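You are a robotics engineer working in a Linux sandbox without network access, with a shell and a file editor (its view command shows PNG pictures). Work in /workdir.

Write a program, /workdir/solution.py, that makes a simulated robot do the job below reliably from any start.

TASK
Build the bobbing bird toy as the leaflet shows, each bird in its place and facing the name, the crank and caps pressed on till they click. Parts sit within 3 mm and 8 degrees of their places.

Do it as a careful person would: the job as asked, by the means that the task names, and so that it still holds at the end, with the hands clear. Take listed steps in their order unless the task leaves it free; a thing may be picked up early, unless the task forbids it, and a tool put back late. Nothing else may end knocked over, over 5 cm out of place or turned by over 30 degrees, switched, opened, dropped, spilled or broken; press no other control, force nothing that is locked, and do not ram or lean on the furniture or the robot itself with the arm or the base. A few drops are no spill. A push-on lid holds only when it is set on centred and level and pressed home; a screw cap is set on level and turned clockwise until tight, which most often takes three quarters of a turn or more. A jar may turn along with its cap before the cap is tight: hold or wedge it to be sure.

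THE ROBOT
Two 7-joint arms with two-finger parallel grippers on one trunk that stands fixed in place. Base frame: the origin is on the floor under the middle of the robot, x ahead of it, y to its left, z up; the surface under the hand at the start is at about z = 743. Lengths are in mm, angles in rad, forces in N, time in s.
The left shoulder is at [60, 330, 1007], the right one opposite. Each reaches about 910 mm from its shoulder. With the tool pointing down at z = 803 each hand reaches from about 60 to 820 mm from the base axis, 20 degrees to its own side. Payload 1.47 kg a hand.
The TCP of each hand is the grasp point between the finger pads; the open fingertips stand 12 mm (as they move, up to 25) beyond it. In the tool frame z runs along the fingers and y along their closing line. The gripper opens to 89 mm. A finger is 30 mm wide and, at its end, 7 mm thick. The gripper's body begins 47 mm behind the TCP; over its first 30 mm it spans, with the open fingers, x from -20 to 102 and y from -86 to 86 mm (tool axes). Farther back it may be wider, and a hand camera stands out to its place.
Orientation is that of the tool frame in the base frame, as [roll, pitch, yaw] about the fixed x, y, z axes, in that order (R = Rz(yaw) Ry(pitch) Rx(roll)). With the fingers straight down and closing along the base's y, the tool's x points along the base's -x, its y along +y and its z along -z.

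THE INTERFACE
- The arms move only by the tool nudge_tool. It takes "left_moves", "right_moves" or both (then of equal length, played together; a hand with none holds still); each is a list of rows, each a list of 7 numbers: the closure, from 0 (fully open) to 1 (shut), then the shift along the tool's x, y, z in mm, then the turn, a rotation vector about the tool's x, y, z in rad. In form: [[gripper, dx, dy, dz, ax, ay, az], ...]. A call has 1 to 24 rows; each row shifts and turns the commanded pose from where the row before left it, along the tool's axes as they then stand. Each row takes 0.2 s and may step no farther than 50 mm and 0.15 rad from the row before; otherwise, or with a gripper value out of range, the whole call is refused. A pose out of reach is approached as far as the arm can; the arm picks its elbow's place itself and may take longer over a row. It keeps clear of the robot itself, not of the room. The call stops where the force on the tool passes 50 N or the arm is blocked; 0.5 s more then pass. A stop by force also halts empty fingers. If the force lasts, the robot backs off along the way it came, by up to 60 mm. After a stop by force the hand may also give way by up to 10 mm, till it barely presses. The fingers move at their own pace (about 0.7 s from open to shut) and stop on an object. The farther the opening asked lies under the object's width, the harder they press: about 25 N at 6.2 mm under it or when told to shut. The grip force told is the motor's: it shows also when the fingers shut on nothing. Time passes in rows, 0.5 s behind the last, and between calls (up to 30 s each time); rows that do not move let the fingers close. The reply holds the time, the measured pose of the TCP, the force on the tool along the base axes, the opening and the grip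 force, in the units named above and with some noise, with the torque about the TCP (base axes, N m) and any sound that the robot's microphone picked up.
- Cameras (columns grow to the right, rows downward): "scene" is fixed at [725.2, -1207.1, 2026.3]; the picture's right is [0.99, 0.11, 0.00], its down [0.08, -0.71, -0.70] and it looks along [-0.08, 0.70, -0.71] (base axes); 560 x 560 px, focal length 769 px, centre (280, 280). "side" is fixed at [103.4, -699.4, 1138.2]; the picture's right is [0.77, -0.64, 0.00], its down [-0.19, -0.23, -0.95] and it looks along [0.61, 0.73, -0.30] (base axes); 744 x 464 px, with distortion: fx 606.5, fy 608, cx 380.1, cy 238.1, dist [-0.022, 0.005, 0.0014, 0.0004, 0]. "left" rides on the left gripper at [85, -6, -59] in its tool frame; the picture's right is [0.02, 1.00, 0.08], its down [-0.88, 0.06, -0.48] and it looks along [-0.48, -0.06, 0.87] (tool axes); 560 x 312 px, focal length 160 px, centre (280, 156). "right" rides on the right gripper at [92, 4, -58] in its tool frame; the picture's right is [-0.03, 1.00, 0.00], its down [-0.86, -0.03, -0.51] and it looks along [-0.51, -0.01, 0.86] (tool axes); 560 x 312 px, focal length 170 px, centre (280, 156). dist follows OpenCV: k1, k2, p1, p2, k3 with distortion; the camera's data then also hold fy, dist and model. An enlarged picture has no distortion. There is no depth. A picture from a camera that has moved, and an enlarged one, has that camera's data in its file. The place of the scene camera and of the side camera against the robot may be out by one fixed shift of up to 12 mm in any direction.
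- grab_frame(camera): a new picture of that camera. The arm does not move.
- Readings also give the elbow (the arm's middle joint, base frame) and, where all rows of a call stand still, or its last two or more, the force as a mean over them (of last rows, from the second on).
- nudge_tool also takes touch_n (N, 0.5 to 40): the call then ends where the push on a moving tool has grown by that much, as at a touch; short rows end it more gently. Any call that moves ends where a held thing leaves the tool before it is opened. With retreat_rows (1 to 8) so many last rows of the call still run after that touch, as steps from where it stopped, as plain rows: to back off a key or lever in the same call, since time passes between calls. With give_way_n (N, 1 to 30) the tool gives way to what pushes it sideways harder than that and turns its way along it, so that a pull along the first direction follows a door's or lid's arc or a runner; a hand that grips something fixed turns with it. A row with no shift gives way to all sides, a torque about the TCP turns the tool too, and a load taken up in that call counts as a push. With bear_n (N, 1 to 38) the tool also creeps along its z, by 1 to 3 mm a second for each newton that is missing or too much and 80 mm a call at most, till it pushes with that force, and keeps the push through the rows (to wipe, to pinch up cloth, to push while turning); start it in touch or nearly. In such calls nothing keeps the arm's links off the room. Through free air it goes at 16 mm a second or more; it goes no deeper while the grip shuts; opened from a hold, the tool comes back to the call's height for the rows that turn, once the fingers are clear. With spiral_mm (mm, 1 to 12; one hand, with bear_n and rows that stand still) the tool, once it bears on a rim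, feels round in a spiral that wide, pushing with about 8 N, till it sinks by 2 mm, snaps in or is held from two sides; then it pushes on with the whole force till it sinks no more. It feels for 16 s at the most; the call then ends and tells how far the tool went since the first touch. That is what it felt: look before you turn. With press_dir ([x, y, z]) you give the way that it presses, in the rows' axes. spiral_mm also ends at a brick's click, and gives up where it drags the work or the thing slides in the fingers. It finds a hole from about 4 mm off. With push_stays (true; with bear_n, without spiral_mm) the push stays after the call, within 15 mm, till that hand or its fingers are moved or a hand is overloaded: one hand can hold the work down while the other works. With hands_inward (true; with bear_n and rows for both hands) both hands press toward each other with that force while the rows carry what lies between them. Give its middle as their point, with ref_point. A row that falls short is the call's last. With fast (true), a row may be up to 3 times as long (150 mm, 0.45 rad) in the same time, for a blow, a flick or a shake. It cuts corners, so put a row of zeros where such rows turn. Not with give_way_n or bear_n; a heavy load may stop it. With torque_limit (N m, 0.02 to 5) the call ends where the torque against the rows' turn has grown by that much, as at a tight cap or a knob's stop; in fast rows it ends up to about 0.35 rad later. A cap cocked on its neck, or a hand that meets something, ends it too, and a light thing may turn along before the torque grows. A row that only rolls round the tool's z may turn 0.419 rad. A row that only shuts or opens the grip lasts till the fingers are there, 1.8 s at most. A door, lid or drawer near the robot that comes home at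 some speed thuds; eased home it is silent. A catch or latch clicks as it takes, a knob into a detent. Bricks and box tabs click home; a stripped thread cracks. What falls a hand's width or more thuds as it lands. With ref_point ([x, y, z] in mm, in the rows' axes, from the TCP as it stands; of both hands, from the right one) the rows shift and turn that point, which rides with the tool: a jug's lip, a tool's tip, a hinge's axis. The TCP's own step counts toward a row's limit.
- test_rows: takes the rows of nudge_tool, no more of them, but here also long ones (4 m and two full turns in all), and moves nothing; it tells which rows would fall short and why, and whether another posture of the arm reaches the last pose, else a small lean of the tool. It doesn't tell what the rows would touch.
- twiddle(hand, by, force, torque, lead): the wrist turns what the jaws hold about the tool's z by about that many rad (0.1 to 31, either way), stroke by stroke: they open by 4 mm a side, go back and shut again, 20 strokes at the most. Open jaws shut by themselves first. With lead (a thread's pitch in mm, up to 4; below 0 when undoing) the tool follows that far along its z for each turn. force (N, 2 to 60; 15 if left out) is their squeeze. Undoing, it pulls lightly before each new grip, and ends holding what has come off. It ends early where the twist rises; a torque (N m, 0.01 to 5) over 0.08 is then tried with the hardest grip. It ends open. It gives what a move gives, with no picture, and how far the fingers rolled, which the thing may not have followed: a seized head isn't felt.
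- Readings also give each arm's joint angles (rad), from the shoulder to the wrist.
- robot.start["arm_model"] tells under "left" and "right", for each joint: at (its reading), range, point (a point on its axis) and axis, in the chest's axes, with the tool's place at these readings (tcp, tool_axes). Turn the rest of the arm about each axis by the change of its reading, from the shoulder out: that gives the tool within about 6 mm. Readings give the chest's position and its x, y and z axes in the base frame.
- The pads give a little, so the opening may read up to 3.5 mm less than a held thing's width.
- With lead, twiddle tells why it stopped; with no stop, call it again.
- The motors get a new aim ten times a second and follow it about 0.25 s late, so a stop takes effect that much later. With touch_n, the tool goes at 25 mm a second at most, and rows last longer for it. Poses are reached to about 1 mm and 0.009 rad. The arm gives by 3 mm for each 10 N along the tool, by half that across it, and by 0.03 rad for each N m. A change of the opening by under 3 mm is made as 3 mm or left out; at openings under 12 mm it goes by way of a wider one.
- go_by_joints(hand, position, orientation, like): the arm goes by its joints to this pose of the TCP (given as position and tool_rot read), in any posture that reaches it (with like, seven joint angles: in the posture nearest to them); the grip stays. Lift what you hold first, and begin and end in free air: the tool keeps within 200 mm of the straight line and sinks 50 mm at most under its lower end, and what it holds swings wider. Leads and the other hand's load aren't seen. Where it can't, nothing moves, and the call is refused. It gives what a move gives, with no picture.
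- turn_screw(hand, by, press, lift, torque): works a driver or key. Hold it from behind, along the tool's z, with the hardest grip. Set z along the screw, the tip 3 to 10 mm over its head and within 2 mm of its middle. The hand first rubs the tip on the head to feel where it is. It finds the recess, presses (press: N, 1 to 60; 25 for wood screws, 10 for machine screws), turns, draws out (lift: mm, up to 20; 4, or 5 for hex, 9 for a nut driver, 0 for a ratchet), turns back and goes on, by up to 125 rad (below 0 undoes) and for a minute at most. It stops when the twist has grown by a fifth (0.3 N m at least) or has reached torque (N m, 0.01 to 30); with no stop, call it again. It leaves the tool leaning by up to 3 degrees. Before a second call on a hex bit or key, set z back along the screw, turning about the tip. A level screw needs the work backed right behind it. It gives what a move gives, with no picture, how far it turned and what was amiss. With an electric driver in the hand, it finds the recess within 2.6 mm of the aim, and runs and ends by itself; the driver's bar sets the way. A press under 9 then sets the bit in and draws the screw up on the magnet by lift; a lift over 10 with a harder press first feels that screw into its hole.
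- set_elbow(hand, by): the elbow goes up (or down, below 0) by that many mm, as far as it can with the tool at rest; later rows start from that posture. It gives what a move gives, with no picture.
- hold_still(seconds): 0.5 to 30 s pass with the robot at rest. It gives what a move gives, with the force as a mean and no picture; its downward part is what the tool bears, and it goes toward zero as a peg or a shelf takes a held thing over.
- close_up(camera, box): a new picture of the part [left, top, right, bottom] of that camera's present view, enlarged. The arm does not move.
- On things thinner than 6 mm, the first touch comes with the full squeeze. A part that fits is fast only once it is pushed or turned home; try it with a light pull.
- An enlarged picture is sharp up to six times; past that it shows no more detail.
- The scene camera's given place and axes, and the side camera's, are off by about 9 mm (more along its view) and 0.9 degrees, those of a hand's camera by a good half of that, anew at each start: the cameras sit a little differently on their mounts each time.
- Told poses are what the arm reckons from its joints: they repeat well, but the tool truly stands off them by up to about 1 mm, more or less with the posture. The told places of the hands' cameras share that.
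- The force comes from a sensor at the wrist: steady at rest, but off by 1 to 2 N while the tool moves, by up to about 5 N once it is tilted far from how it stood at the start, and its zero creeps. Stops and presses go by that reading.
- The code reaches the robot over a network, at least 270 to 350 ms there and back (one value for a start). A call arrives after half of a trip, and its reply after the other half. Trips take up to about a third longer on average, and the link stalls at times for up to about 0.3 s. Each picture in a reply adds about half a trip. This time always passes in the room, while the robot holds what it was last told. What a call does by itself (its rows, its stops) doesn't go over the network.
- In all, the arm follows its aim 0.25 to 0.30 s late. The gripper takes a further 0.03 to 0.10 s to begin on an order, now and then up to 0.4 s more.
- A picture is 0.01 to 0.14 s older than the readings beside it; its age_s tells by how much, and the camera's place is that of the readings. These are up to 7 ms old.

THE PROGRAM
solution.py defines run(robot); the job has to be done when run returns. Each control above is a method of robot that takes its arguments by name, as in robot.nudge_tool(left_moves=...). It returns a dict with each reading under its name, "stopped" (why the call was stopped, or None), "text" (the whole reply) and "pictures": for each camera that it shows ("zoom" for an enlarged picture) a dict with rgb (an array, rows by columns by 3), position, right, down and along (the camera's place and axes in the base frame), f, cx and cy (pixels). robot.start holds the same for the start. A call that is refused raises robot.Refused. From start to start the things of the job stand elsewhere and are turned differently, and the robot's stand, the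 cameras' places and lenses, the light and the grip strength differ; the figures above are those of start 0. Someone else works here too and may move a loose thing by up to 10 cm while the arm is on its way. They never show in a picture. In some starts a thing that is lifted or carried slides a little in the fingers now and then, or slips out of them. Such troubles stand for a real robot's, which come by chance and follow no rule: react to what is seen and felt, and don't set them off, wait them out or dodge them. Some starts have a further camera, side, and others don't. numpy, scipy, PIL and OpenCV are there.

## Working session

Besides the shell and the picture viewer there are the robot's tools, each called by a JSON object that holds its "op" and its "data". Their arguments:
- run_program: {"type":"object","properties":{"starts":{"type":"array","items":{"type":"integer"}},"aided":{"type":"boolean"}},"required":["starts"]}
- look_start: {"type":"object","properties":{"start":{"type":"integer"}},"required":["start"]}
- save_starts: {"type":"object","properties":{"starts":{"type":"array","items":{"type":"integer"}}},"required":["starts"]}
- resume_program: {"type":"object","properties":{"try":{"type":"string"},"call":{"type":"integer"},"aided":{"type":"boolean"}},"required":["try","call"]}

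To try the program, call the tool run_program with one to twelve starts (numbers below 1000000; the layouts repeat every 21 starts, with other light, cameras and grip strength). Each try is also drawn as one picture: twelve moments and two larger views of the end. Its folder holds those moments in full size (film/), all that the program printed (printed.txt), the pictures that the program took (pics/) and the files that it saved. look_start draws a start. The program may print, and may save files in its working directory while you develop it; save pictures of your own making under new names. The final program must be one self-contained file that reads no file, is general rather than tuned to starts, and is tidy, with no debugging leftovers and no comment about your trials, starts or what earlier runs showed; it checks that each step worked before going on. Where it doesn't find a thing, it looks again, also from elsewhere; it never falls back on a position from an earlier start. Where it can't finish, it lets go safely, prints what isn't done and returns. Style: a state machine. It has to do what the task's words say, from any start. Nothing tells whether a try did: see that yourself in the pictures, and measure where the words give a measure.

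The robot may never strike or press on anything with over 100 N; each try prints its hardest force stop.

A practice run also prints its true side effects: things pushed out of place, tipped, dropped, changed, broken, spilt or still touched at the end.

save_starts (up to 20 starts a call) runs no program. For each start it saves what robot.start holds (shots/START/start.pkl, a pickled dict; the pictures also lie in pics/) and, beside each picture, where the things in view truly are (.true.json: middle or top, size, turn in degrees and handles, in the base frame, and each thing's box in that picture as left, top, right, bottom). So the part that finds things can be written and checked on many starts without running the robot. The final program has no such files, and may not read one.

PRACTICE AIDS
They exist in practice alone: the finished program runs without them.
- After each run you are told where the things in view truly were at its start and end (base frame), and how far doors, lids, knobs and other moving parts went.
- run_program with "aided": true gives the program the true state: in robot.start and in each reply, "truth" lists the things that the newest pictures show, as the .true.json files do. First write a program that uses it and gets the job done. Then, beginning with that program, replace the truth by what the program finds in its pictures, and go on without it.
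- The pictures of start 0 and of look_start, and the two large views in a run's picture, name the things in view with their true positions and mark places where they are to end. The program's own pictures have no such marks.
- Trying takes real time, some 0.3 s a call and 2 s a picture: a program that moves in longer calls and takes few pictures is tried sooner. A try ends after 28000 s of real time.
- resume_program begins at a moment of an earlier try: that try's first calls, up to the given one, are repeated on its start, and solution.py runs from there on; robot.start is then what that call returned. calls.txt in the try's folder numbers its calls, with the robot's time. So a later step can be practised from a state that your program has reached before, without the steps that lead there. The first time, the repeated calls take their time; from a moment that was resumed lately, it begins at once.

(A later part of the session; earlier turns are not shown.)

```bash
cd /workdir && cat src/h_*.py
```

```text
# --------------------------------------------------------------------------- planning holds

HOVER = 70.0  # how high over a part the hand takes its last look
PLAY = 10.0   # how much wider than a part the fingers open
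BRACE_GAP = 30.0
MOST_LEAN = 2.1  # a bird whose middle stands farther aside is straightened

Hold = namedtuple("Hold", "cost part arm tool width set_down")


class Step:
    """One part's place in the toy: its pose on the frame, the way and the depth it goes in, and what takes it."""

    def __init__(self, name, frame, place, depth, host=None):
        self.name, self.frame, self.place, self.depth, self.host = name, frame, place, depth, host
        self.way, self.standoff = (-X, 8) if name == "crank" else (-Z, 20)
        self.slack = [2, 2, 0.3] + ([0.05] * 3 if name == "rod" or "bird" in name else [0.002, 0.002, 0.05])
        self.play = 7 if name == "rod" else 3  # how far short of its place a part is in all the same
        self.overrun = -1 if "bird" in name else 3  # a push on a bird would turn the cams and tilt the other rods
        self.part, self.loose = None, name in ("crank", "cap")
        self.lean = np.zeros(3)  # how far the part's middle stands aside, in the toy's axes

    @property
    def seat(self):
        return self.frame.pose @ self.place

    @property
    def inward(self):
        return self.frame.pose[:3, :3] @ self.way

    @property
    def mouth(self):
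        return self.before(self.seat, 0)[:3, 3]

    def before(self, pose, by):
        """A seated pose drawn back till the part is so many mm before the mouth."""
        return shift(*-self.inward * (self.depth + by)) @ pose

    def holds(self, part):
        """Whether a part sits in this place."""
        if part.name != self.name or part.pose is None:
            return False
        off = inv(nearest_twin(part, self.seat, part.pose)) @ part.pose
        mark = part.shape.centre * (part.kind != "bird")
        spin = angle_between(off[:3, 2], Z) if part.kind in ("camshaft", "crank", "cap") else norm(rotvec(off))
        return norm(apply(off, mark) - mark) < 3 and spin < np.radians(8)


def building_steps(frame, bird_order, scale):
    """The leaflet's steps, in their order."""
    def step(name, place, depth, host=None):
        lie = frames(0.0, Y, X) if name in ("camshaft", "crank") else np.eye(4)
        return Step(name, frame, shift(*np.multiply(place, scale)) @ lie, depth * scale, host)

    deck_top = DECK_Z + DECK_HEIGHT
    shaft = step("camshaft", (0, 0, SHAFT_Z), POST_TOP - SHAFT_Z + SHAFT_RADIUS)
    crank = step("crank", (SHOULDER, 0, SHAFT_Z), STUB_END - SHOULDER)
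    deck = step("deck", (0, 0, DECK_Z), PIN_TOP - DECK_Z)
    caps = [step("cap", (x, PIN_Y, CAP_Z), PIN_TOP - CAP_Z) for x in (-PIN_X, PIN_X)]
    rods, birds = [], []
    for x, phase, paint in zip((-CAM_PITCH, 0, CAM_PITCH), CAM_PHASES, bird_order):
        foot = ROD_Z + CAM_THROW * np.sin(phase)
        rods.append(step("rod", (x, 0, foot), deck_top - foot, deck))
        birds.append(step(BIRD_NAMES[paint], (x, 0, foot + ROD_LENGTH - SOCKET_DEPTH), SOCKET_DEPTH, rods[-1]))
    return [shaft, crank, deck, *caps, *rods, *birds]


def nearest_twin(part, pose, like):
    """Of the poses in which a part looks just as in a given one, that which is turned most like another."""
    twins = pose @ part.twins
    return twins[np.argmin(norm(rotvec(inv(like) @ twins)))]


def ways_to_hold(part, scale):
    """Tool poses in the part's axes, with the widths held and what each way costs.

    A line is a middle, a closing direction, a width and a cost. A pad place tells where on the pads that
    middle comes: how far from their centre line, how far from their tips, and the cost.
    """
    round_about = spins(Z, 24)[:, :3, 0]
    corners = [(side * 11, 4, 0.5) for side in (-1, 1)]
    if part.kind == "frame":
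        lines = [((x, 0, POST_TOP - 6), line, 2 * POST_HALF, 0) for x in (-PIN_X, PIN_X) for line in (Y, -Y)]
        pads = [(0, 6, 0)]
    elif part.kind == "camshaft":
        lines = [((CAM_THROW * np.cos(phase), CAM_THROW * np.sin(phase), z), line, 2 * CAM_RADIUS, abs(z) / 25)
                 for z, phase in zip((-CAM_PITCH, 0, CAM_PITCH), CAM_PHASES) for line in round_about]
        pads = [(0, 10, 0), (0, 6, 0.2)]
    elif part.kind == "crank":
        lines = [(Z * CRANK_THICKNESS / 2, line, 2 * CRANK_RADIUS, 0) for line in round_about]
        lines += [(Z * CRANK_THICKNESS / 2 + 12 * out, line, CRANK_THICKNESS, 2)
                  for out in round_about[::4] for line in (Z, -Z)]
        pads = [(10, 10, 0), (-10, 10, 0), (0, 4, 0.5), *corners]
    elif part.kind == "deck":
        lines = [((x, 0, DECK_HEIGHT / 2), line, 2 * DECK_HALF[1], (x / 40) ** 2)
                 for x in (-55, -30, 0, 30, 55) for line in (Y, -Y)]
        lines += [((0, y, DECK_HEIGHT / 2), line, DECK_HEIGHT, 1) for y in (-18, 18) for line in (Z, -Z)]
        pads = [(0, 5.5, 0), (0, 2, 0.2), (0, -4.3, 2.5), *corners]
    elif part.kind == "cap":
        lines = [(Z * 7.5, X, 2 * CAP_RADIUS, 0), (Z * 9, X, 2 * CAP_RADIUS, 0.4), (Z * 9.7, Z, CAP_HEIGHT, 2)]
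        pads = [(0, 5, 0), (7, 3, 0.25), (-7, 3, 0.25), *corners]
    elif part.kind == "rod":
        lines = [(Z * (ROD_LENGTH - 9), X, 2 * ROD_HALF, 0), (Z * ROD_LENGTH / 2, Z, ROD_LENGTH, 2)]
        pads = [(0, 10, 0), (0, 3, 0.4), (12.5, 2.3, 0.6), (-12.5, 2.3, 0.6)]
    else:
        flanks = [((0, -1, 27.5), side * np.array([np.cos(roll), 0, np.sin(roll)]), 2 * BIRD_HALF + 8 * roll ** 2,
                   2 * abs(roll) ** 0.5) for roll in np.radians(range(-30, 31, 10)) for side in (-1, 1)]
        socket = [(Z * z, line, 20.3, cost) for z, cost in ((8.5, 2), (5, 3))
                  for line in round_about if abs(line[1]) > 0.9]
        head_to_foot = [((0, -11, 24.5), line, 49, 3) for line in (Z, -Z)]
        beak_to_tail = [((0, 2.4, 39.4), line, 73.1, 4) for line in (Y, -Y)]
        lines = flanks + socket + head_to_foot + beak_to_tail
        pads = [(0, 10, 0), (0, 5, 0.3), *corners]
    tools, widths, costs = [], [], []
    for (middle, line, width, line_cost), (across, deep, pad_cost) in itertools.product(lines, pads):
        axes = spins(line, 36)[:, :3, :3] @ unit(np.cross(line, Z if abs(line[2]) < 0.9 else X))
        poses = frames(np.multiply(middle, scale), np.cross(line, axes), axes)
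        tools += list(poses @ shift(-across, 0, deep - fingertip(width * scale)))
        widths += [width * scale] * len(axes)
        costs += [line_cost + pad_cost] * len(axes)
    return np.array(tools), np.array(widths), np.array(costs)


def clear_of(shape, arm, grasps, widths, margin):
    """Whether the opened hand stays off a shape at each of some tool poses, given in the shape's axes."""
    points = np.vstack([shape.skin[::len(shape.skin) // int(6 * shape.radius) + 1], shape.corners[::3]])
    clear = np.zeros(len(grasps), bool)
    for width in np.unique(widths):
        some = np.flatnonzero(widths == width)
        for batch in np.array_split(some, len(some) // 200 + 1):
            clear[batch] = arm.hand(width + PLAY)[0].distance(apply(inv(grasps[batch]), points)).min(1) > margin
    return clear


def roomy_ways_to_hold(bench, part, shape):
    grasps, widths, costs = ways_to_hold(part, bench.scale)
    clear = clear_of(shape, bench.arms[0], grasps, widths, 3)
    return grasps[clear], widths[clear], costs[clear]


def backed_off(tools, by):
    """Tool poses moved as nearly upward as goes with the pads staying in their planes."""
    tools, line = tools.copy(), tools[..., :3, 1]
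    tools[..., :3, 3] += by * unit(Z - line * line[..., 2:])
    return tools


def hovering(tools):
    return shift(0, 0, HOVER - 25) @ backed_off(tools, 25)


def from_above(tools, lenient):
    return (tools[..., 2, 2] < -0.42 + 0.08 * lenient) & (abs(tools[..., 2, 1]) < 0.58 + 0.08 * lenient)


def awkwardness(arm, tools, widths, terrain, lenient=False):
    """What it costs to close or open the fingers at each of some tool poses; infinite where it can't be done."""
    most_strain, least = (1.15, 0) if lenient else (1.0, 2)
    costs = np.full(tools.shape[:-2], np.inf)
    upright = from_above(tools, lenient)
    tools, widths = tools[upright], np.broadcast_to(widths, upright.shape)[upright].round()
    strain = np.maximum(arm.strain(tools, terrain), arm.strain(hovering(tools)))
    cost = strain ** 2 + angle_between(tools[:, :3, 2], -Z) + abs(tools[:, 2, 1])
    cost[strain > most_strain] = np.inf
    for mishap in arm.mishaps:
        cost += 1.5 * np.exp(-np.sum(((tools - mishap) / [0.5, 0.5, 0.5, 120]) ** 2, axis=(1, 2)))
    for width in np.unique(widths):
        shut, wide = arm.hand(width)[1], arm.hand(width + PLAY)[1]
        shut_tips, tips = (points[points[:, 2] > fingertip(width) - 10] for points in (shut, wide))
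        checks = [(points, least, lift, np.inf) for points, lift
                  in ((wide[::24], 0), (shut_tips, 0), (wide[::6], 25), (wide, 0), (tips, 7), (tips, 14), (tips, 21))]
        checks += [(wide[::3], 5, 0, 0.4), (tips, 5, 14, 0.4)]
        for points, margin, lift, price in checks:
            left = np.flatnonzero((widths == width) & np.isfinite(cost))
            for batch in np.array_split(left, len(left) * len(points) // 50000 + 1):
                cost[batch[terrain.room(apply(backed_off(tools[batch], lift), points), margin) < 0]] += price
    costs[upright] = cost
    return costs


def free_spots(bench, part):
    """Roomy places on the board, away from the frame's ends: one handy for each arm and one for both."""
    frame = bench.parts[0]
    work_room = Bulk([box((-170, 170), (-55, 55), (0, 50))])
    heights = Terrain(bench.terrain([part]).heights, [(work_room, frame.pose)]).heights
    spots = apply(bench.board, grid((-120, 80), (-300, 300), 10))
    bare = np.uint8(abs(heights - bench.board[2, 3]) < 1)
    room = Terrain(cv2.distanceTransform(bare, cv2.DIST_L2, 5), []).height(spots)
    reaches = [norm(spots - arm.shoulder) for arm in bench.arms]
    return spots[list({np.argmax(10 * np.minimum(room, part.shape.radius + 25) - np.maximum(reach, 620) + room / 10)
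                       for reach in (*reaches, np.max(reaches, axis=0))})]


def resting_poses(bench, part, sides):
    """Poses in which a part may be put down on one of its first so many undersides, and the rank of that side."""
    poses = [part.lying(underside) for underside in part.undersides[:sides]]
    poses = [(rank, pose) for rank, some in enumerate(poses) for pose in some[::len(some) // (48 // sides + 1) + 1]]
    return [(rank, shift(*spot) @ pose) for spot in free_spots(bench, part) for rank, pose in poses]


def underside_rank(part):
    """Which of its undersides a part lies on; 0 is the usual one."""
    return np.min((part.pose @ part.twins)[:, 2, :3] @ np.transpose(part.undersides), axis=0).argmin()


def just_above(part, pose):
    """The pose in which to let go of a part that the fingers can't take all the way down: it settles by itself."""
    if part.kind == "deck":
        return shift(0, 0, 20) @ pose @ turn(X * np.radians(57) * np.sign(part.pose[2, 1]), part.shape.centre)
    return shift(0, 0, 11) @ pose


class Holds:
    """The ways to hold a part for a step, and what each costs by arm, twin and grasp."""

    def __init__(self, bench, part, step, ignoring=()):
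        self.bench, self.part, self.step, self.terrain = bench, part, step, bench.terrain([part, *ignoring])
        self.grasps, self.widths, self.costs = roomy_ways_to_hold(bench, part, part.shape)
        self.overhung = abs(apply(inv(self.grasps), part.shape.corners)[..., 1]).max(1) > self.widths / 2 + 4
        self.taking, self.seating = self.prices(part.pose), self.prices(step.seat).min(1, keepdims=True)
        if part.kind == "crank":
            outside, (bracer, _, _, brace) = step.before(step.seat, step.standoff), plan_brace(bench, self.terrain)
            self.seating = np.maximum(self.seating, self.prices(outside))
            self.seating[bench.arms.index(bracer)] = np.inf
            if brace is None or self.terrain.room(apply(outside, part.shape.skin), 4) < 2:
                self.seating[:] = np.inf

    def prices(self, pose, which=slice(None)):
        """What each hold costs as the part lies in a pose; the fingers also have to get past the part itself."""
        bench, poses, widths = self.bench, pose @ self.part.twins, self.widths[which]
        tools = poses[:, None] @ self.grasps[which]
        costs = np.array([awkwardness(arm, tools, widths, self.terrain, bench.cramped) for arm in bench.arms])
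        for lift in (8, 16, 24):
            twin, k = np.nonzero(np.isfinite(costs).any(0) & self.overhung[which])
            passing = inv(poses[twin]) @ backed_off(tools[twin, k], lift)
            costs[:, twin, k] += np.where(clear_of(self.part.shape, bench.arms[0], passing, widths[k], 1), 0, np.inf)
        return costs + self.costs[which] / 2

    def promising(self, pose, prices):
        """The cheapest grasps among those that keep the fingers above the board as the part lies in a pose."""
        tools = (pose @ self.part.twins)[:, None] @ self.grasps
        x, y, z, height = np.moveaxis(tools[..., 2, :], -1, 0)
        lowest = height + z * fingertip(self.widths) - 16 * abs(x) - abs(y) * self.widths / 2
        good = np.any(from_above(tools, self.bench.cramped) & (lowest > self.bench.board[2, 3]), axis=0)
        return np.argsort(np.where(good, prices.min((0, 1)), np.inf))[:100]

    def cheapest(self, totals, set_down=None):
        hand, twin, k = np.unravel_index(totals.argmin(), totals.shape)
        tool = self.part.pose @ self.part.twins[twin] @ self.grasps[k]
        return Hold(totals.min(), self.part, self.bench.arms[hand], tool, self.widths[k], set_down)

    def best(self):
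        """The best hold that takes the part to its seat or, where no single one does that well, to a better place."""
        direct = self.cheapest(self.taking + self.seating)
        if direct.cost < 4 or np.isinf(self.taking.min() + self.seating.min()):
            return direct
        return min(direct, self.aside(direct.cost), key=lambda hold: hold.cost)

    def aside(self, limit=np.inf):
        """The best hold that puts the part down where it is good to take anew."""
        part, best = self.part, self.cheapest(self.taking + np.inf)
        present = 0 if part.kind == "camshaft" else underside_rank(part)
        lying = resting_poses(self.bench, part, present + 1)
        places = [(pose, pose, rank, 2 + 20 * (part.kind == "camshaft")) for rank, pose in lying]
        if part.kind == "camshaft":
            places = [(pose, pose, 0, 2) for pose in self.step.seat @ spins(Z, 24)] + places
        places += [(just_above(part, pose), pose, rank, 4) for rank, pose in lying if rank < present]
        tilts = angle_between(((self.step.seat @ part.twins)[:, None] @ self.grasps)[..., :3, 2], -Z).min(0)
        for release, pose, rank, price in places:
            prospects = np.minimum(self.seating, 10 + 6 * rank + 12 * tilts * (part.kind == "camshaft"))
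            first, last = self.promising(release, self.taking), self.promising(pose, prospects)
            totals = np.full(self.taking.shape, np.inf)
            totals[..., first] = self.taking[..., first] + self.prices(release, first).min(1, keepdims=True) + price
            if totals.min() < min(best.cost, limit):
                onward = np.min(self.prices(pose, last) + prospects[..., last], initial=45)
                hold = self.cheapest(totals + onward + (onward > 10) * 2 * self.bench.chance.random(), release)
                best = min(best, hold, key=lambda hold: hold.cost)
        return best


def toy_slides(bench, members):
    """Holds on a post that slide the toy to free places on the board, the nearest first."""
    frame = bench.parts[0]
    start, toy, terrain = frame.pose, joined(frame, members), bench.terrain([frame, *members])
    grasps, widths, _ = roomy_ways_to_hold(bench, frame, toy)
    moves = [[*aside, 0, 0, angle] for aside in grid((-120, 80), (-120, 120), 40) for angle in (0, -0.4, 0.4)]
    for move in sorted(moves, key=lambda move: norm(move[:2]) + 100 * abs(move[5]))[1:]:
        pose = nudged(start, move, (0, 0, 0))
        swept = apply(np.array(straight_way(start, pose, 8)[1:]), toy.skin)
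        borne = bench.floor.height(apply(pose, grid((-80, 80), (-30, 30), 20))).min() > bench.board[2, 3] - 1
        if borne and terrain.room(swept, 5).min() > -3:
            costs = np.array([awkwardness(arm, np.array([start @ grasps, pose @ grasps]), widths, terrain).sum(0)
                              for arm in bench.arms])
            hand, k = np.unravel_index(costs.argmin(), costs.shape)
            if np.isfinite(costs.min()):
                yield Hold(costs.min(), frame, bench.arms[hand], start @ grasps[k], widths[k], pose)


def poking_pose(arm, point, way, gap, terrain):
    """A tool pose that has the fingertips on a point, to push or to bear along a way; None if there is no room."""
    tip, choices = fingertip(gap), []
    if way[2] < -0.9:
        for heading, lean in itertools.product(spins(Z, 24), np.radians([0, -10, 10, -20, 20, -30, 30])):
            pose = frames(point, heading[:3, 0], -Z) @ turn(Y * lean, (0, 0, 8))
            choices.append((pose @ shift(0, 0, -tip), 2 * abs(lean)))
    else:
        leans, rolls = np.radians([12, 20, 30]), np.radians([0, -10, 10, -20, 20])
        for side, lean, roll in itertools.product((-1, 1), leans, rolls):
            pose = frames(point, -side * unit(way * [1, 1, 0]), -Z) @ turn(X * roll) @ turn(-Y * side * lean)
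            choices.append((pose @ shift(side * 15, 0, 2 - tip), 0.3 * (side < 0)))
    tools, costs = map(np.array, zip(*choices))
    costs = costs + np.max([awkwardness(arm, shift(*-way * back) @ tools, gap, terrain) for back in (8, 14)], axis=0)
    return tools[costs.argmin()] if np.isfinite(costs.min()) else None


def plan_brace(bench, terrain):
    """The arm, point, way and tool pose that hold the far post against a push on the crank."""
    frame = bench.parts[0].pose
    point, way = apply(frame, np.array([-POST_OUTER, 0, SHAFT_Z]) * bench.scale), frame[:3, 0]
    arm = min(bench.arms, key=lambda arm: arm.shoulder @ way)
    return arm, point, way, poking_pose(arm, point, way, BRACE_GAP, terrain)
```

```bash
cd /workdir && cat src/i_*.py
```

```text
# --------------------------------------------------------------------------- the job

FRAME_DOUBTS = [10, 10, 1, 0.002, 0.002, 0.1]  # of its shift and turn, as a single picture shows it


class State(Enum):
    FIND_BOARD = auto()
    CALIBRATE = auto()
    FIND_PARTS = auto()
    READ_LEAFLET = auto()
    PLAN = auto()
    APPROACH = auto()
    GRASP = auto()
    SET_DOWN = auto()
    SLIDE_TOY = auto()
    CARRY = auto()
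    LINE_UP = auto()
    INSERT = auto()
    RELEASE = auto()
    PRESS = auto()
    RECOVER = auto()
    INSPECT = auto()
    STRAIGHTEN = auto()
    FINISH = auto()
    DONE = auto()


class Job:
    """The state machine: each state is a method that returns the next state."""

    def __init__(self, robot):
        self.robot, self.bench = robot, Bench(robot)
        self.frame = self.step = self.hold = self.lookout = self.goal = None
        self.steps, self.survey, self.brace = [], [], []
        self.state, self.counts = State.FIND_BOARD, Counter()

    def run(self):
        while self.state is not State.DONE:
            LOG("==", self.state.name)
            DUMP(self, self.state)
            try:
                self.state = getattr(self, self.state.name.lower())()
            except (Trouble, self.robot.Refused, ValueError) as trouble:
                print("%s: %s" % (self.step.name if self.step else "looking", trouble))
                LOG("TROUBLE", _tb.format_exc() if isinstance(trouble, ValueError) else trouble)
                self.state = self.after_trouble()

    def after_trouble(self):
        """Tries again after a fresh look, or gives up when one step has gone wrong too often."""
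        if self.hold:
            self.hold.arm.mishaps.append(self.hold.arm.pose)
        if self.state is State.FINISH:
            return State.DONE
        if self.count("troubles") > (8 if self.steps else 3):
            return State.FINISH
        return State.RECOVER if self.steps else State.FIND_BOARD

    def count(self, what):
        """Counts how often something has come to pass in the present step."""
        self.counts[self.step, what] += 1
        return self.counts[self.step, what]

    # ---- getting ready

    def find_board(self):
        bench = self.bench
        area = WORK_PLACE + grid((-210, 220), (-480, 560), 40)
        for arm in bench.arms:
            elsewhere = shift(*bench.chance.uniform((0, -40, 0), (60, 40, 60)) * bool(self.counts))
            arm.swing_to(elsewhere @ bench.resting_pose(arm))
        board, scale, found = find_board([arm.look(area) for arm in bench.arms], WORK_PLACE[2])
        if found < 0.5:
            raise Trouble("the board isn't seen")
        bench.parts = []
        bench.set_board(board, scale, unknown_height=115)
        self.frame = Part("frame", scale)
        spots = apply(board, grid((-160, 100), (-240, 240), 6))
        pictures = [arm.look(np.vstack([spots, spots + 100 * Z])) for arm in bench.arms]
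        found = search(pictures, self.frame.shape, headings(np.eye(4), range(0, 180, 6)), spots, 5)
        if not found:
            raise Trouble("the frame isn't seen")
        self.frame.pose = found[0][1]
        return State.CALIBRATE

    def half_of_board(self, arm):
        return apply(self.bench.board, grid((-200, 170), sorted((0, 385 * arm.sign)), 46))

    def calibrate(self):
        """Looks at the frame from near and at the board from afar, and fits cameras, scale and board to that."""
        bench, frame = self.bench, self.frame
        pictures, hands, surveys = [], [], ([], [])
        for hand, arm in enumerate(bench.arms):
            near = bench.viewpoints(arm, apply(frame.pose, frame.shape.corners), 235, 5)
            for pose in near:
                bench.travel(arm, pose)
                pictures.append(bench.look_at(arm, frame.shape, frame.pose, 22))
            for pose in bench.viewpoints(arm, self.half_of_board(arm), 390, 3):
                bench.travel(arm, pose)
                surveys[hand].append(bench.look(arm, self.half_of_board(arm), 1.3))
                if surveys[hand][-1].shows(apply(frame.pose, frame.shape.corners)).mean() > 0.3:
                    pictures.append(bench.look_at(arm, frame.shape, frame.pose, 25))
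            bench.rest(arm)
            hands += [hand] * (len(pictures) - len(hands))
        fixes, pose, scale, found = calibrate(pictures, hands, frame.pose, bench.scale)
        LOG("calibration", scale, found, *[np.r_[f[:3, 3], 1000 * rotvec(f)] for f in fixes])
        if min(np.median(found[np.equal(hands, hand)]) for hand in (0, 1)) < 0.7:
            raise Trouble("the pictures of the frame don't agree")
        for picture, hand in zip(pictures, hands):
            picture.pose = picture.pose @ fixes[hand]
        mat = apply(bench.board, grid((-130, 130), (-330, 330), 10))
        for arm, fix, survey in zip(bench.arms, fixes, surveys):
            arm.set_mount(arm.mount @ fix)
            arm.mat_tint = np.median(np.vstack([picture.tints(mat[picture.shows(mat)]) for picture in survey]), axis=0)
            for picture in survey:
                picture.pose, picture.mat_tint = picture.pose @ fix, arm.mat_tint
        self.survey = surveys[0] + surveys[1]
        board = shift(0, 0, pose[2, 3] - bench.board[2, 3]) @ bench.board
        bench.set_board(refine_board(self.survey + pictures, board, scale), scale)
        self.frame = Part("frame", scale)
        self.frame.pose = pose
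        bench.parts = [self.frame, Part("deck", scale), Part("camshaft", scale)]
        bench.parts += [Part("bird", scale, paint) for paint in BIRD_NAMES]
        bench.parts += [Part(kind, scale) for kind in ("crank", "rod", "rod", "rod", "cap", "cap")]
        return State.FIND_PARTS

    def find_parts(self):
        self.seek(self.survey)
        if self.missing() and self.count("searches") < 2:
            raise Trouble("not found: " + ", ".join(part.name for part in self.missing()))
        return State.READ_LEAFLET

    def read_leaflet(self):
        bench = self.bench
        sheet = bench.board @ shift(BOARD_HALF[0] * bench.scale + 25, 0, -BOARD_THICKNESS) @ turn(-Y * np.radians(58))
        pictures, self.survey = self.survey, []
        for y in (-130, -60, 0, 130):
            sureness, order = max((read_bird_order(picture, sheet) for picture in pictures), key=lambda read: read[0])
            LOG("leaflet", sureness, order)
            if sureness > 0.4:
                self.steps = building_steps(self.frame, order, bench.scale)
                return State.PLAN
            pictures = bench.look_round(apply(sheet, (50, y, 0)), 130, 2)
        raise Trouble("the leaflet can't be read")

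    # ---- finding and following parts

    def missing(self):
        return [part for part in self.bench.parts if part.pose is None]

    def spot(self, pictures, spots, least):
        """Gives the missing parts the places on some spots at which the pictures show them."""
        bench = self.bench
        terrain = Terrain(bench.floor.heights, bench.bodies())
        for name in dict.fromkeys(part.name for part in self.missing()):
            wanted = [part for part in self.missing() if part.name == name]
            shape = wanted[0].shape
            for score, pose in sightings(pictures, wanted[0], spots, bench.bodies(), terrain, len(wanted)):
                skin = apply(pose, shape.skin)
                buried = sum(np.mean(body.distance(apply(inv(at), skin)) < 0.5) for body, at in bench.bodies()[1:])
                if wanted and score > least and buried < 0.15:
                    wanted.pop().pose = right_way_round(pictures, wanted[-1], pose, bench.bodies())
                    LOG("found", name, score, apply(pose, shape.centre), pose[:3, 0], pose[:3, 2])

    def seek(self, pictures, near=None):
        """Finds the missing parts: in the given pictures, near a point if one is given, else all over the table."""
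        bench = self.bench
        spots = grid((200, 950), (-650, 750), 2)
        x, y = apply(inv(bench.board), spots)[:, :2].T
        spots = spots[(x > -300) & (x < 180) & (abs(y) < 440)]
        spots[:, 2] = bench.floor.height(spots)
        on_board = spots[:, 2] > bench.board[2, 3] - 1
        for least in (SURE, SURE, (SURE + LIKELY) / 2, LIKELY)[near is None:]:
            if not self.missing():
                break
            pictures = pictures or self.look_all_over()
            on_things = np.c_[spots[:, :2], Terrain(0, bench.bodies()).height(spots)]
            for places in (spots[on_board], spots[~on_board], on_things[on_things[:, 2] > 0]):
                self.spot(pictures, places if near is None else places[norm((places - near)[:, :2]) < 180], least)
            pictures = near = None

    def look_all_over(self):
        bench, pictures = self.bench, []
        for arm in bench.arms:
            if not arm.load:
                bench.rest(bench.other(arm))
                arm.set_gap(WIDEST_GAP)
                for pose in bench.viewpoints(arm, self.half_of_board(arm), 350, 3):
                    bench.travel(arm, pose)
                    pictures.append(bench.look(arm, self.half_of_board(arm), 1.6))
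        return pictures

    def built(self):
        return [step.part for step in self.steps if step.part]

    def spare(self):
        """The parts that lie about."""
        others = self.built() + self.missing() + [arm.load for arm in self.bench.arms]
        return [part for part in self.bench.parts[1:] if part not in others]

    def refit(self, pictures, part, doubts, start=None):
        """Whether the pictures show a part about where it was; if so, its exact place is noted."""
        members = [member for member in self.built() if member.kind == "deck" and part is self.frame]
        shape, screens = joined(part, members), self.bench.bodies([part, *members])
        score, pose = best_fit(pictures, shape, part.pose if start is None else start, doubts, screens)
        LOG("refit", part.name, score, apply(pose, part.shape.centre) - apply(part.pose, part.shape.centre), 57.3 * rotvec(pose @ inv(part.pose)))
        SHOW(pictures, shape, pose, screens)
        if score > LIKELY:
            self.shift_part(part, pose)
        return score > LIKELY

    def shift_part(self, part, pose):
        """Notes a part's pose; the frame takes along what is built into it."""
        for member in self.built() * (part is self.frame) + [part]:
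            member.pose = pose @ inv(part.pose) @ member.pose

    def follow(self, arm, part, doubts, start=None):
        if not self.refit([self.bench.look_at(arm, part.shape, part.pose)], part, doubts, start):
            raise Trouble("the %s isn't where it should be" % part.name)

    def level_frame(self):
        """The frame's pose, set level on the board."""
        pose = self.frame.pose
        return frames([*pose[:2, 3], self.bench.board[2, 3]], unit(pose[:3, 0] * [1, 1, 0]), Z)

    def follow_frame(self, arm):
        """Measures the frame as this hand's camera sees it from where it is."""
        self.follow(arm, self.frame, FRAME_DOUBTS, self.level_frame())

    def take_stock(self, centre):
        """Looks round a place, and finds anew whatever is no longer there as it was."""
        bench, frame = self.bench, self.frame
        centre = np.r_[centre[:2], bench.board[2, 3] + 40]
        pictures = bench.look_round(centre, 135, 3)
        for part in [frame] + self.spare():
            screens = [] if part is frame else bench.bodies([part])
            views = [picture for picture in pictures if exposure(picture, part.shape, part.pose, screens) > 0.45]
            doubts = (level_doubts if part is frame or len(views) < 2 else free_doubts)(part.shape)
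            if not views and part is not (self.hold and self.hold.part) or self.refit(views, part, doubts):
                continue
            if part is frame:
                self.shift_part(frame, find_toy(pictures, frame, self.built(), bench.board[2, 3]))
            else:
                part.pose = None
        self.seek(pictures, centre)

    def feel_in_hand(self):
        """Checks that the part is still held, and measures how it sits in the fingers."""
        arm, part = self.hold.arm, self.hold.part
        if arm.gap < 4:
            raise Trouble("the fingers are empty")
        picture, screens = self.bench.look_at(arm, part.shape, part.pose), self.bench.bodies([part])
        tool = picture.pose @ inv(arm.mount)
        in_hand, found, slid = fit_in_fingers(picture, tool, part.shape, part.taken, screens)
        LOG("in hand", part.name, found, arm.gap - self.hold.width, apply(in_hand @ inv(part.taken), (0, 0, 15)) - (0, 0, 15), 57.3 * rotvec(in_hand @ inv(part.taken)), "SLID" * int(slid))
        SHOW([picture], part.shape, tool @ in_hand, screens)
        if found < 0.45:
            raise Trouble("it isn't seen in the fingers")
        part.in_hand, part.pose = in_hand, arm.pose @ in_hand
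        if slid:
            part.taken = in_hand

    # ---- one part

    def plan(self):
        """Ticks off the next step if its part sits in place, else chooses a part and a hold for it."""
        step = self.step = next((step for step in self.steps if not step.part), None)
        self.hold = None
        if not step:
            return State.INSPECT
        parts = [part for part in self.spare() if part.name == step.name]
        seated = next(filter(step.holds, parts), None)
        if seated and (self.counts[step, "insertions"] or self.counts[step, "holds"] > 10):
            if step.loose and self.count("presses") <= 3:
                return State.PRESS
            step.part = seated
            return State.PLAN
        if self.count("holds") > 16:
            return State.FINISH
        if not parts:
            raise Trouble("it isn't found")
        for part in parts:
            part.pose = self.bench.grounded(part)
        for cramped in (False, True):
            self.bench.cramped = cramped
            hold = min((Holds(self.bench, part, step).best() for part in parts), key=lambda hold: hold.cost)
            self.hold = hold if np.isfinite(hold.cost) else self.clearing_hold(parts[0])
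            if self.hold:
                LOG("hold", self.hold.part.name, self.hold.cost, cramped, self.hold.arm.side, self.hold.tool[:3, 1:].T.ravel(), self.hold.set_down is not None and self.hold.set_down[:3, 2:].T.ravel())
                return State.APPROACH
        raise Trouble("no hand can take it from where it lies to its place")

    def clearing_hold(self, part):
        """A hold that moves what leaves the hands no room for a part: another part, or the toy itself."""
        bench, frame, start = self.bench, self.frame, self.frame.pose

        def possible_without(things):
            return np.isfinite(Holds(bench, part, self.step, things).best().cost)

        places = np.vstack([apply(part.pose, part.shape.skin), apply(start, np.outer((-130, 130), X))])
        others = sorted((other for other in self.spare() if other is not part),
< truncated lines 303-333 >
..., touch_n=5)
        astray = (inv(arm.pose) @ tool)[:3, 3]
        LOG("grasp", astray)
        if norm(astray) > 2.5:
            raise Trouble("the fingers met something on their way down")
        arm.set_gap(0)
        self.counts[self.step, "insertions"] = 0
        if abs(arm.gap - width) > 6:
            arm.set_gap(width + PLAY)
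            raise Trouble("the fingers didn't close on it as they should")
        if part is self.frame:
            return State.SLIDE_TOY
        arm.load = part
        part.in_hand = part.taken = shift(astray[0], 0, astray[2]) @ inv(tool) @ part.pose
        if part is self.step.part:
            return State.STRAIGHTEN
        arm.move_to(shift(0, 0, HOVER) @ tool, pace=12)
        self.feel_in_hand()
        return State.CARRY if set_down is None else State.SET_DOWN

    def slide_toy(self):
        arm, frame = self.hold.arm, self.frame
        grasp = inv(frame.pose) @ self.hold.tool
        arm.glide(self.hold.set_down @ grasp, pace=5, touch_n=18)
        self.shift_part(frame, arm.pose @ inv(grasp))
        self.let_go()
        self.follow_frame(arm)
        return State.PLAN

    def tool_for(self, poses):
        """The best tool pose that brings the held part to a pose, or to one of several."""
        arm, part, terrain = self.hold.arm, self.hold.part, self.bench.terrain()
        tools = (poses.reshape(-1, 1, 4, 4) @ part.twins @ inv(part.in_hand)).reshape(-1, 4, 4)
        for lift in (0, 3, 8):
            costs = awkwardness(arm, shift(0, 0, lift) @ tools, arm.gap, terrain, lenient=lift > 0)
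            if np.isfinite(costs.min()):
                return tools[np.argmin(costs + 0.03 * abs(solve_joints(arm.shoulder, tools)[0][:, 6] - arm.joints[6]))]
        raise Trouble("it can't be put there as it now sits in the fingers")

    def set_down(self):
        arm, part = self.hold.arm, self.hold.part
        self.bench.travel(arm, shift(0, 0, HOVER) @ self.tool_for(self.hold.set_down))
        self.feel_in_hand()
        self.put_down(self.tool_for(self.hold.set_down))
        part.pose = nearest_twin(part, self.hold.set_down, part.pose)
        self.follow(arm, part, level_doubts(part.shape))
        return State.PLAN

    def put_down(self, tool):
        self.hold.arm.glide(shift(0, 0, -3) @ tool, pace=4, touch_n=4)
        self.let_go()

    def put_aside(self):
        """Frees the hand: the part is laid on a bare spot, on a steady side if that can be done."""
        bench, arm, part = self.bench, self.hold.arm, self.hold.part
        try:
            tool = self.tool_for(np.array([pose for _, pose in resting_poses(bench, part, 2)]))
        except Trouble:
            corners = apply(part.pose, part.shape.corners)
            spot = min(free_spots(bench, part), key=lambda spot: norm(spot - arm.shoulder))
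            tool = shift(*spot - [*corners.mean(0)[:2], corners[:, 2].min()]) @ arm.pose
        bench.travel(arm, shift(0, 0, HOVER) @ tool)
        self.put_down(tool)

    def let_go(self):
        arm = self.hold.arm
        arm.glide(arm.pose)
        arm.load = None
        arm.set_gap(max(arm.gap, self.hold.width) + PLAY)
        arm.move_to(backed_off(arm.pose, 25), hovering(arm.pose), pace=12)

    def carry(self):
        """Brings the part to a place over its seat from which the camera sees that seat."""
        bench, arm, step = self.bench, self.hold.arm, self.step
        self.lookout = step.before(self.tool_for(step.seat), 20)
        if step.name == "crank":
            self.lookout = shift(0, 0, 50) @ self.lookout
        else:
            hosts = [step.host.part] if step.host else []
            mouths = [cap.mouth for cap in self.steps if cap.name == "cap"] if step.name == "deck" else [step.mouth]
            points = np.vstack([ball_points(mouth, 7) for mouth in mouths])
            self.lookout = bench.vantage(arm, self.lookout, [self.frame, *hosts], points)
        LOG("vantage", (self.lookout - step.before(self.tool_for(step.seat), 20))[:3, 3])
        bench.travel(arm, self.lookout)
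        if step.name == "crank":
            self.follow_frame(arm)
            self.set_brace()
        self.counts[step, "misses"] = 0
        return State.LINE_UP

    def line_up(self):
        """Measures the seat and the held part with the same camera, from the same place."""
        bench, arm, part, step, frame = self.bench, self.hold.arm, self.hold.part, self.step, self.frame
        self.feel_in_hand()
        self.follow_frame(arm)
        astray = np.zeros(3)
        if step.host:
            host = step.host.part
            seat = nearest_twin(host, step.host.seat, host.pose)
            self.follow(arm, host, step.host.slack, seat)
            astray = apply(host.pose @ inv(seat), step.mouth) - step.mouth
        elif step.name == "cap":
            pin = bench.look(arm, ball_points(step.mouth, 15))
            pose = fit_pose([pin], frame.shape, frame.pose, [1, 1] + [1e-5] * 4, (1.5, 1, 0.5), bench.bodies([frame]))
            SHOW([pin], frame.shape, pose, bench.bodies([frame]))
            astray = (pose - frame.pose)[:3, 3]
        LOG("host", astray)
        self.goal = shift(*astray) @ nearest_twin(part, step.seat, part.pose) @ inv(part.in_hand)
        return State.INSERT

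    def set_brace(self):
        """Sets the free hand's fingers behind the far post, so that the frame bears the push on the crank."""
        arm, point, way, pose = plan_brace(self.bench, self.bench.terrain())
        if pose is None:
            raise Trouble("there is no room to hold the frame")
        arm.set_gap(BRACE_GAP)
        self.bench.travel(arm, shift(*50 * Z - 12 * way) @ pose, make_room=False)
        self.brace = [(arm, point, way)]
        arm.move_to(shift(*-12 * way) @ pose, pace=5, touch_n=6)
        arm.glide(pose, pace=3, touch_n=4)

    def lift_brace(self):
        while self.brace:
            arm, _, way = self.brace.pop()
            arm.move_to(shift(*-8 * way) @ arm.pose, shift(*60 * Z - 8 * way) @ arm.pose, pace=8)
            self.bench.rest(arm)

    def insert(self):
        """Slides the part in; where it won't go, it is drawn back to be measured anew and tried a little aside."""
        arm, part, step, inward = self.hold.arm, self.hold.part, self.step, self.step.inward
        clicks, misses = arm.clicks, self.counts[step, "misses"]
        aside = apply(turn(inward * 2.4 * misses), 1.2 * misses ** 0.5 * self.frame.pose[:3, 1])
        goal = shift(*aside) @ self.goal
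        outside = step.before(goal, step.standoff)
        above = arm.raised(outside, self.lookout[2, 3])
        if norm((outside - arm.pose)[:3, 3]) > 5:
            arm.move_to(above, outside, pace=10, touch_n=8)
        arm.settle_at(step.before(goal, 3), step.mouth - 3 * inward, inward)
        self.count("insertions")
        short = self.work_in(goal)
        if short > step.play and arm.clicks == clicks:
            arm.move_to(outside, above, self.lookout, pace=8)
            if self.count("misses") > 3:
                raise Trouble("it doesn't go in")
            return State.LINE_UP
        if step.name == "rod" and abs(short) > 2:
            for borne in (other for other in self.steps if step in (other, other.host)):
                borne.place = shift(0, 0, short) @ borne.place
        if step.loose and arm.clicks == clicks:
            press_home([(arm, apply(part.pose, (0, 0, 7)), inward), *self.brace], short + (3 if self.brace else 2))
        step.loose &= arm.clicks == clicks
        LOG("seated", step.name, arm.clicks - clicks, (arm.pose - goal)[:3, 3])
        return State.RELEASE

    def work_in(self, goal):
        """Pushes the part gently on, and rocks it ever wider where it catches. Tells how far short it stays."""
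        arm, step, inward = self.hold.arm, self.step, self.step.inward
        clicks, home = arm.clicks, shift(*inward * ((goal - arm.aim)[:3, 3] @ inward)) @ arm.aim
        for radius in (1.5, 2.5, 3.5, 4.5, 0):
            arm.glide(shift(*step.overrun * inward) @ home, pace=2.5, touch_n=5)
            short = (goal - arm.pose)[:3, 3] @ inward
            LOG("short", step.name, short, (arm.pose - goal)[:3, 3], "MISS", self.counts[step, "misses"], radius, arm.side, "F", arm.force)
            if arm.gap < 4:
                raise Trouble("the fingers are empty")
            if short < step.play or arm.clicks > clicks or not radius:
                return short
            point, twist = step.seat[:3, 3] - short * inward, radius / max(self.hold.part.shape.radius, 35)
            arm.rock(shift(*-short * inward) @ home, point, inward, radius, twist)

    def release(self):
        arm, part, step = self.hold.arm, self.hold.part, self.step
        self.let_go()
        self.lift_brace()
        self.follow_frame(arm)
        self.follow(arm, part, step.slack, nearest_twin(part, step.seat, part.pose))
        LOG("check", part.name, apply(inv(self.frame.pose) @ part.pose, part.shape.centre) - apply(step.place, part.shape.centre))
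        if not step.holds(part):
            raise Trouble("it doesn't seem to sit right")
        return State.PLAN

    def press(self):
        """A part that sits in place but hasn't clicked is pushed home with shut fingers."""
        bench, step = self.bench, self.step
        point = apply(step.seat, Z * bench.scale * (CAP_HEIGHT if step.name == "cap" else CRANK_THICKNESS))
        arm = min(bench.arms, key=lambda arm: norm(point - 300 * step.inward - arm.shoulder))
        pose = poking_pose(arm, point, step.inward, 0, bench.terrain())
        if pose is None:
            raise Trouble("there is no room to press it")
        on_frame, clicks = inv(self.frame.pose) @ pose, arm.clicks
        bench.rest(bench.other(arm))
        arm.set_gap(0)
        bench.travel(arm, shift(*50 * Z - 10 * step.inward) @ pose)
        self.follow_frame(arm)
        if step.name == "crank":
            self.set_brace()
        pose = self.frame.pose @ on_frame
        arm.move_to(shift(*-10 * step.inward) @ pose, pace=5, touch_n=6)
        arm.glide(shift(*3 * step.inward) @ pose, pace=2.5, touch_n=5)
        press_home([(arm, point, step.inward), *self.brace], 8)
        step.loose &= arm.clicks == clicks
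        arm.move_to(shift(*-8 * step.inward) @ pose, shift(*60 * Z - 8 * step.inward) @ pose, pace=8)
        self.lift_brace()
        return State.PLAN

    def free_hands(self):
        """Draws the hands back from whatever they touch, and notes whether a part is still held."""
        for arm in self.bench.arms:
            if arm.pose[2, 3] < self.bench.board[2, 3] + 220:
                arm.glide(arm.pose, arm.raised(arm.pose, arm.pose[2, 3] + 50), pace=8)
            else:
                arm.glide(arm.pose)
            if arm.gap < 4:
                arm.load = None
        self.brace = []

    def recover(self):
        self.free_hands()
        part = self.hold.part if self.hold else self.frame
        if self.hold and self.hold.arm.load:
            before = self.frame.pose
            self.take_stock(before[:3, 3])
            if norm((self.frame.pose - before)[:3, 3]) > 4 and self.hold.set_down is None:
                return State.CARRY
            self.put_aside()
        self.take_stock((self.frame if part.pose is None else part).pose[:3, 3])
        return State.PLAN

    # ---- the end

    def inspect(self):
        """Looks the finished toy over; a bird that has left its place is put on again, a leaning one straightened."""
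        pictures = self.bench.look_round(apply(self.frame.pose, (0, 0, 90)), 115, 3, 2.2)
        if not self.refit(pictures, self.frame, level_doubts(self.frame.shape)):
            raise Trouble("the toy isn't where it was")
        for step in self.steps[-3:]:
            if not (self.refit(pictures, step.part, free_doubts(step.part.shape)) and step.holds(step.part)):
                step.part = None
            LOG("final", step.name, *([(inv(step.seat) @ step.part.pose)[:3, 3], 57.3 * rotvec(inv(step.seat) @ step.part.pose)] if step.part else []))
        if len(self.built()) < len(self.steps):
            raise Trouble("a bird doesn't sit right")
        self.measure_leans(pictures)
        for step in self.steps[-3:]:
            if norm(step.lean) > MOST_LEAN:
                holds = Holds(self.bench, step.part, step)
                self.step, self.hold = step, holds.cheapest(holds.taking)
                if np.isfinite(self.hold.cost) and self.count("straightenings") <= 3:
                    return State.APPROACH
        return State.FINISH

    def measure_leans(self, pictures):
        """Notes how far each bird leans, measured in each picture against the frame in that same picture."""
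        readings = {step: [] for step in self.steps[-3:]}
        for picture in pictures:
            framed = self.refit([picture], self.frame, FRAME_DOUBTS, self.level_frame())
            for step, leans in readings.items():
                if framed and self.refit([picture], step.part, step.slack, step.seat):
                    middle = step.part.shape.centre
                    leans.append((apply(inv(step.seat) @ step.part.pose, middle) - middle) * (1, 1, 0))
                    step.lean = np.median(leans, axis=0)
        LOG("leans", *[(step.name, np.round(step.lean[:2], 1).tolist(), [round(float(l[1]), 1) for l in leans]) for step, leans in readings.items()])

    def straighten(self):
        """Leads the held bird a little past upright, which draws the foot of its rod back under it."""
        arm, part, step = self.hold.arm, self.hold.part, self.step
        step.part = None
        self.count("insertions")
        middle, pivot = apply(part.pose, part.shape.centre), apply(step.host.seat, Z * ROD_LENGTH / 4)
        back = -self.frame.pose[:3, :3] @ (step.lean + 1.1 * unit(step.lean))
        arm.settle_at(turn(np.cross(Z, back) / norm(middle - pivot), pivot) @ arm.pose, middle + back, Z)
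        LOG("straightened", step.name, back, apply(part.pose, part.shape.centre) - middle, arm.force)
        return State.RELEASE

    def finish(self):
        """Leaves the hands empty and clear, and tells how far the job got."""
        for _ in range(3):
            try:
                self.free_hands()
                if self.hold and self.hold.arm.load:
                    self.put_aside()
                for arm in self.bench.arms:
                    self.bench.rest(arm)
                break
            except (Trouble, self.robot.Refused) as trouble:
                print("clearing the hands: %s" % trouble)
        undone = [step.name + " (no click)" for step in self.steps if step.part and step.loose]
        undone += [step.name + " (leans)" for step in self.steps if step.part and norm(step.lean) > 3]
        undone += [step.name for step in self.steps if not step.part] if self.steps else ["the whole toy"]
        print("Not done: " + ", ".join(undone) if undone else "The toy is built.")
        return State.DONE


def run(robot):
    Job(robot).run()
```

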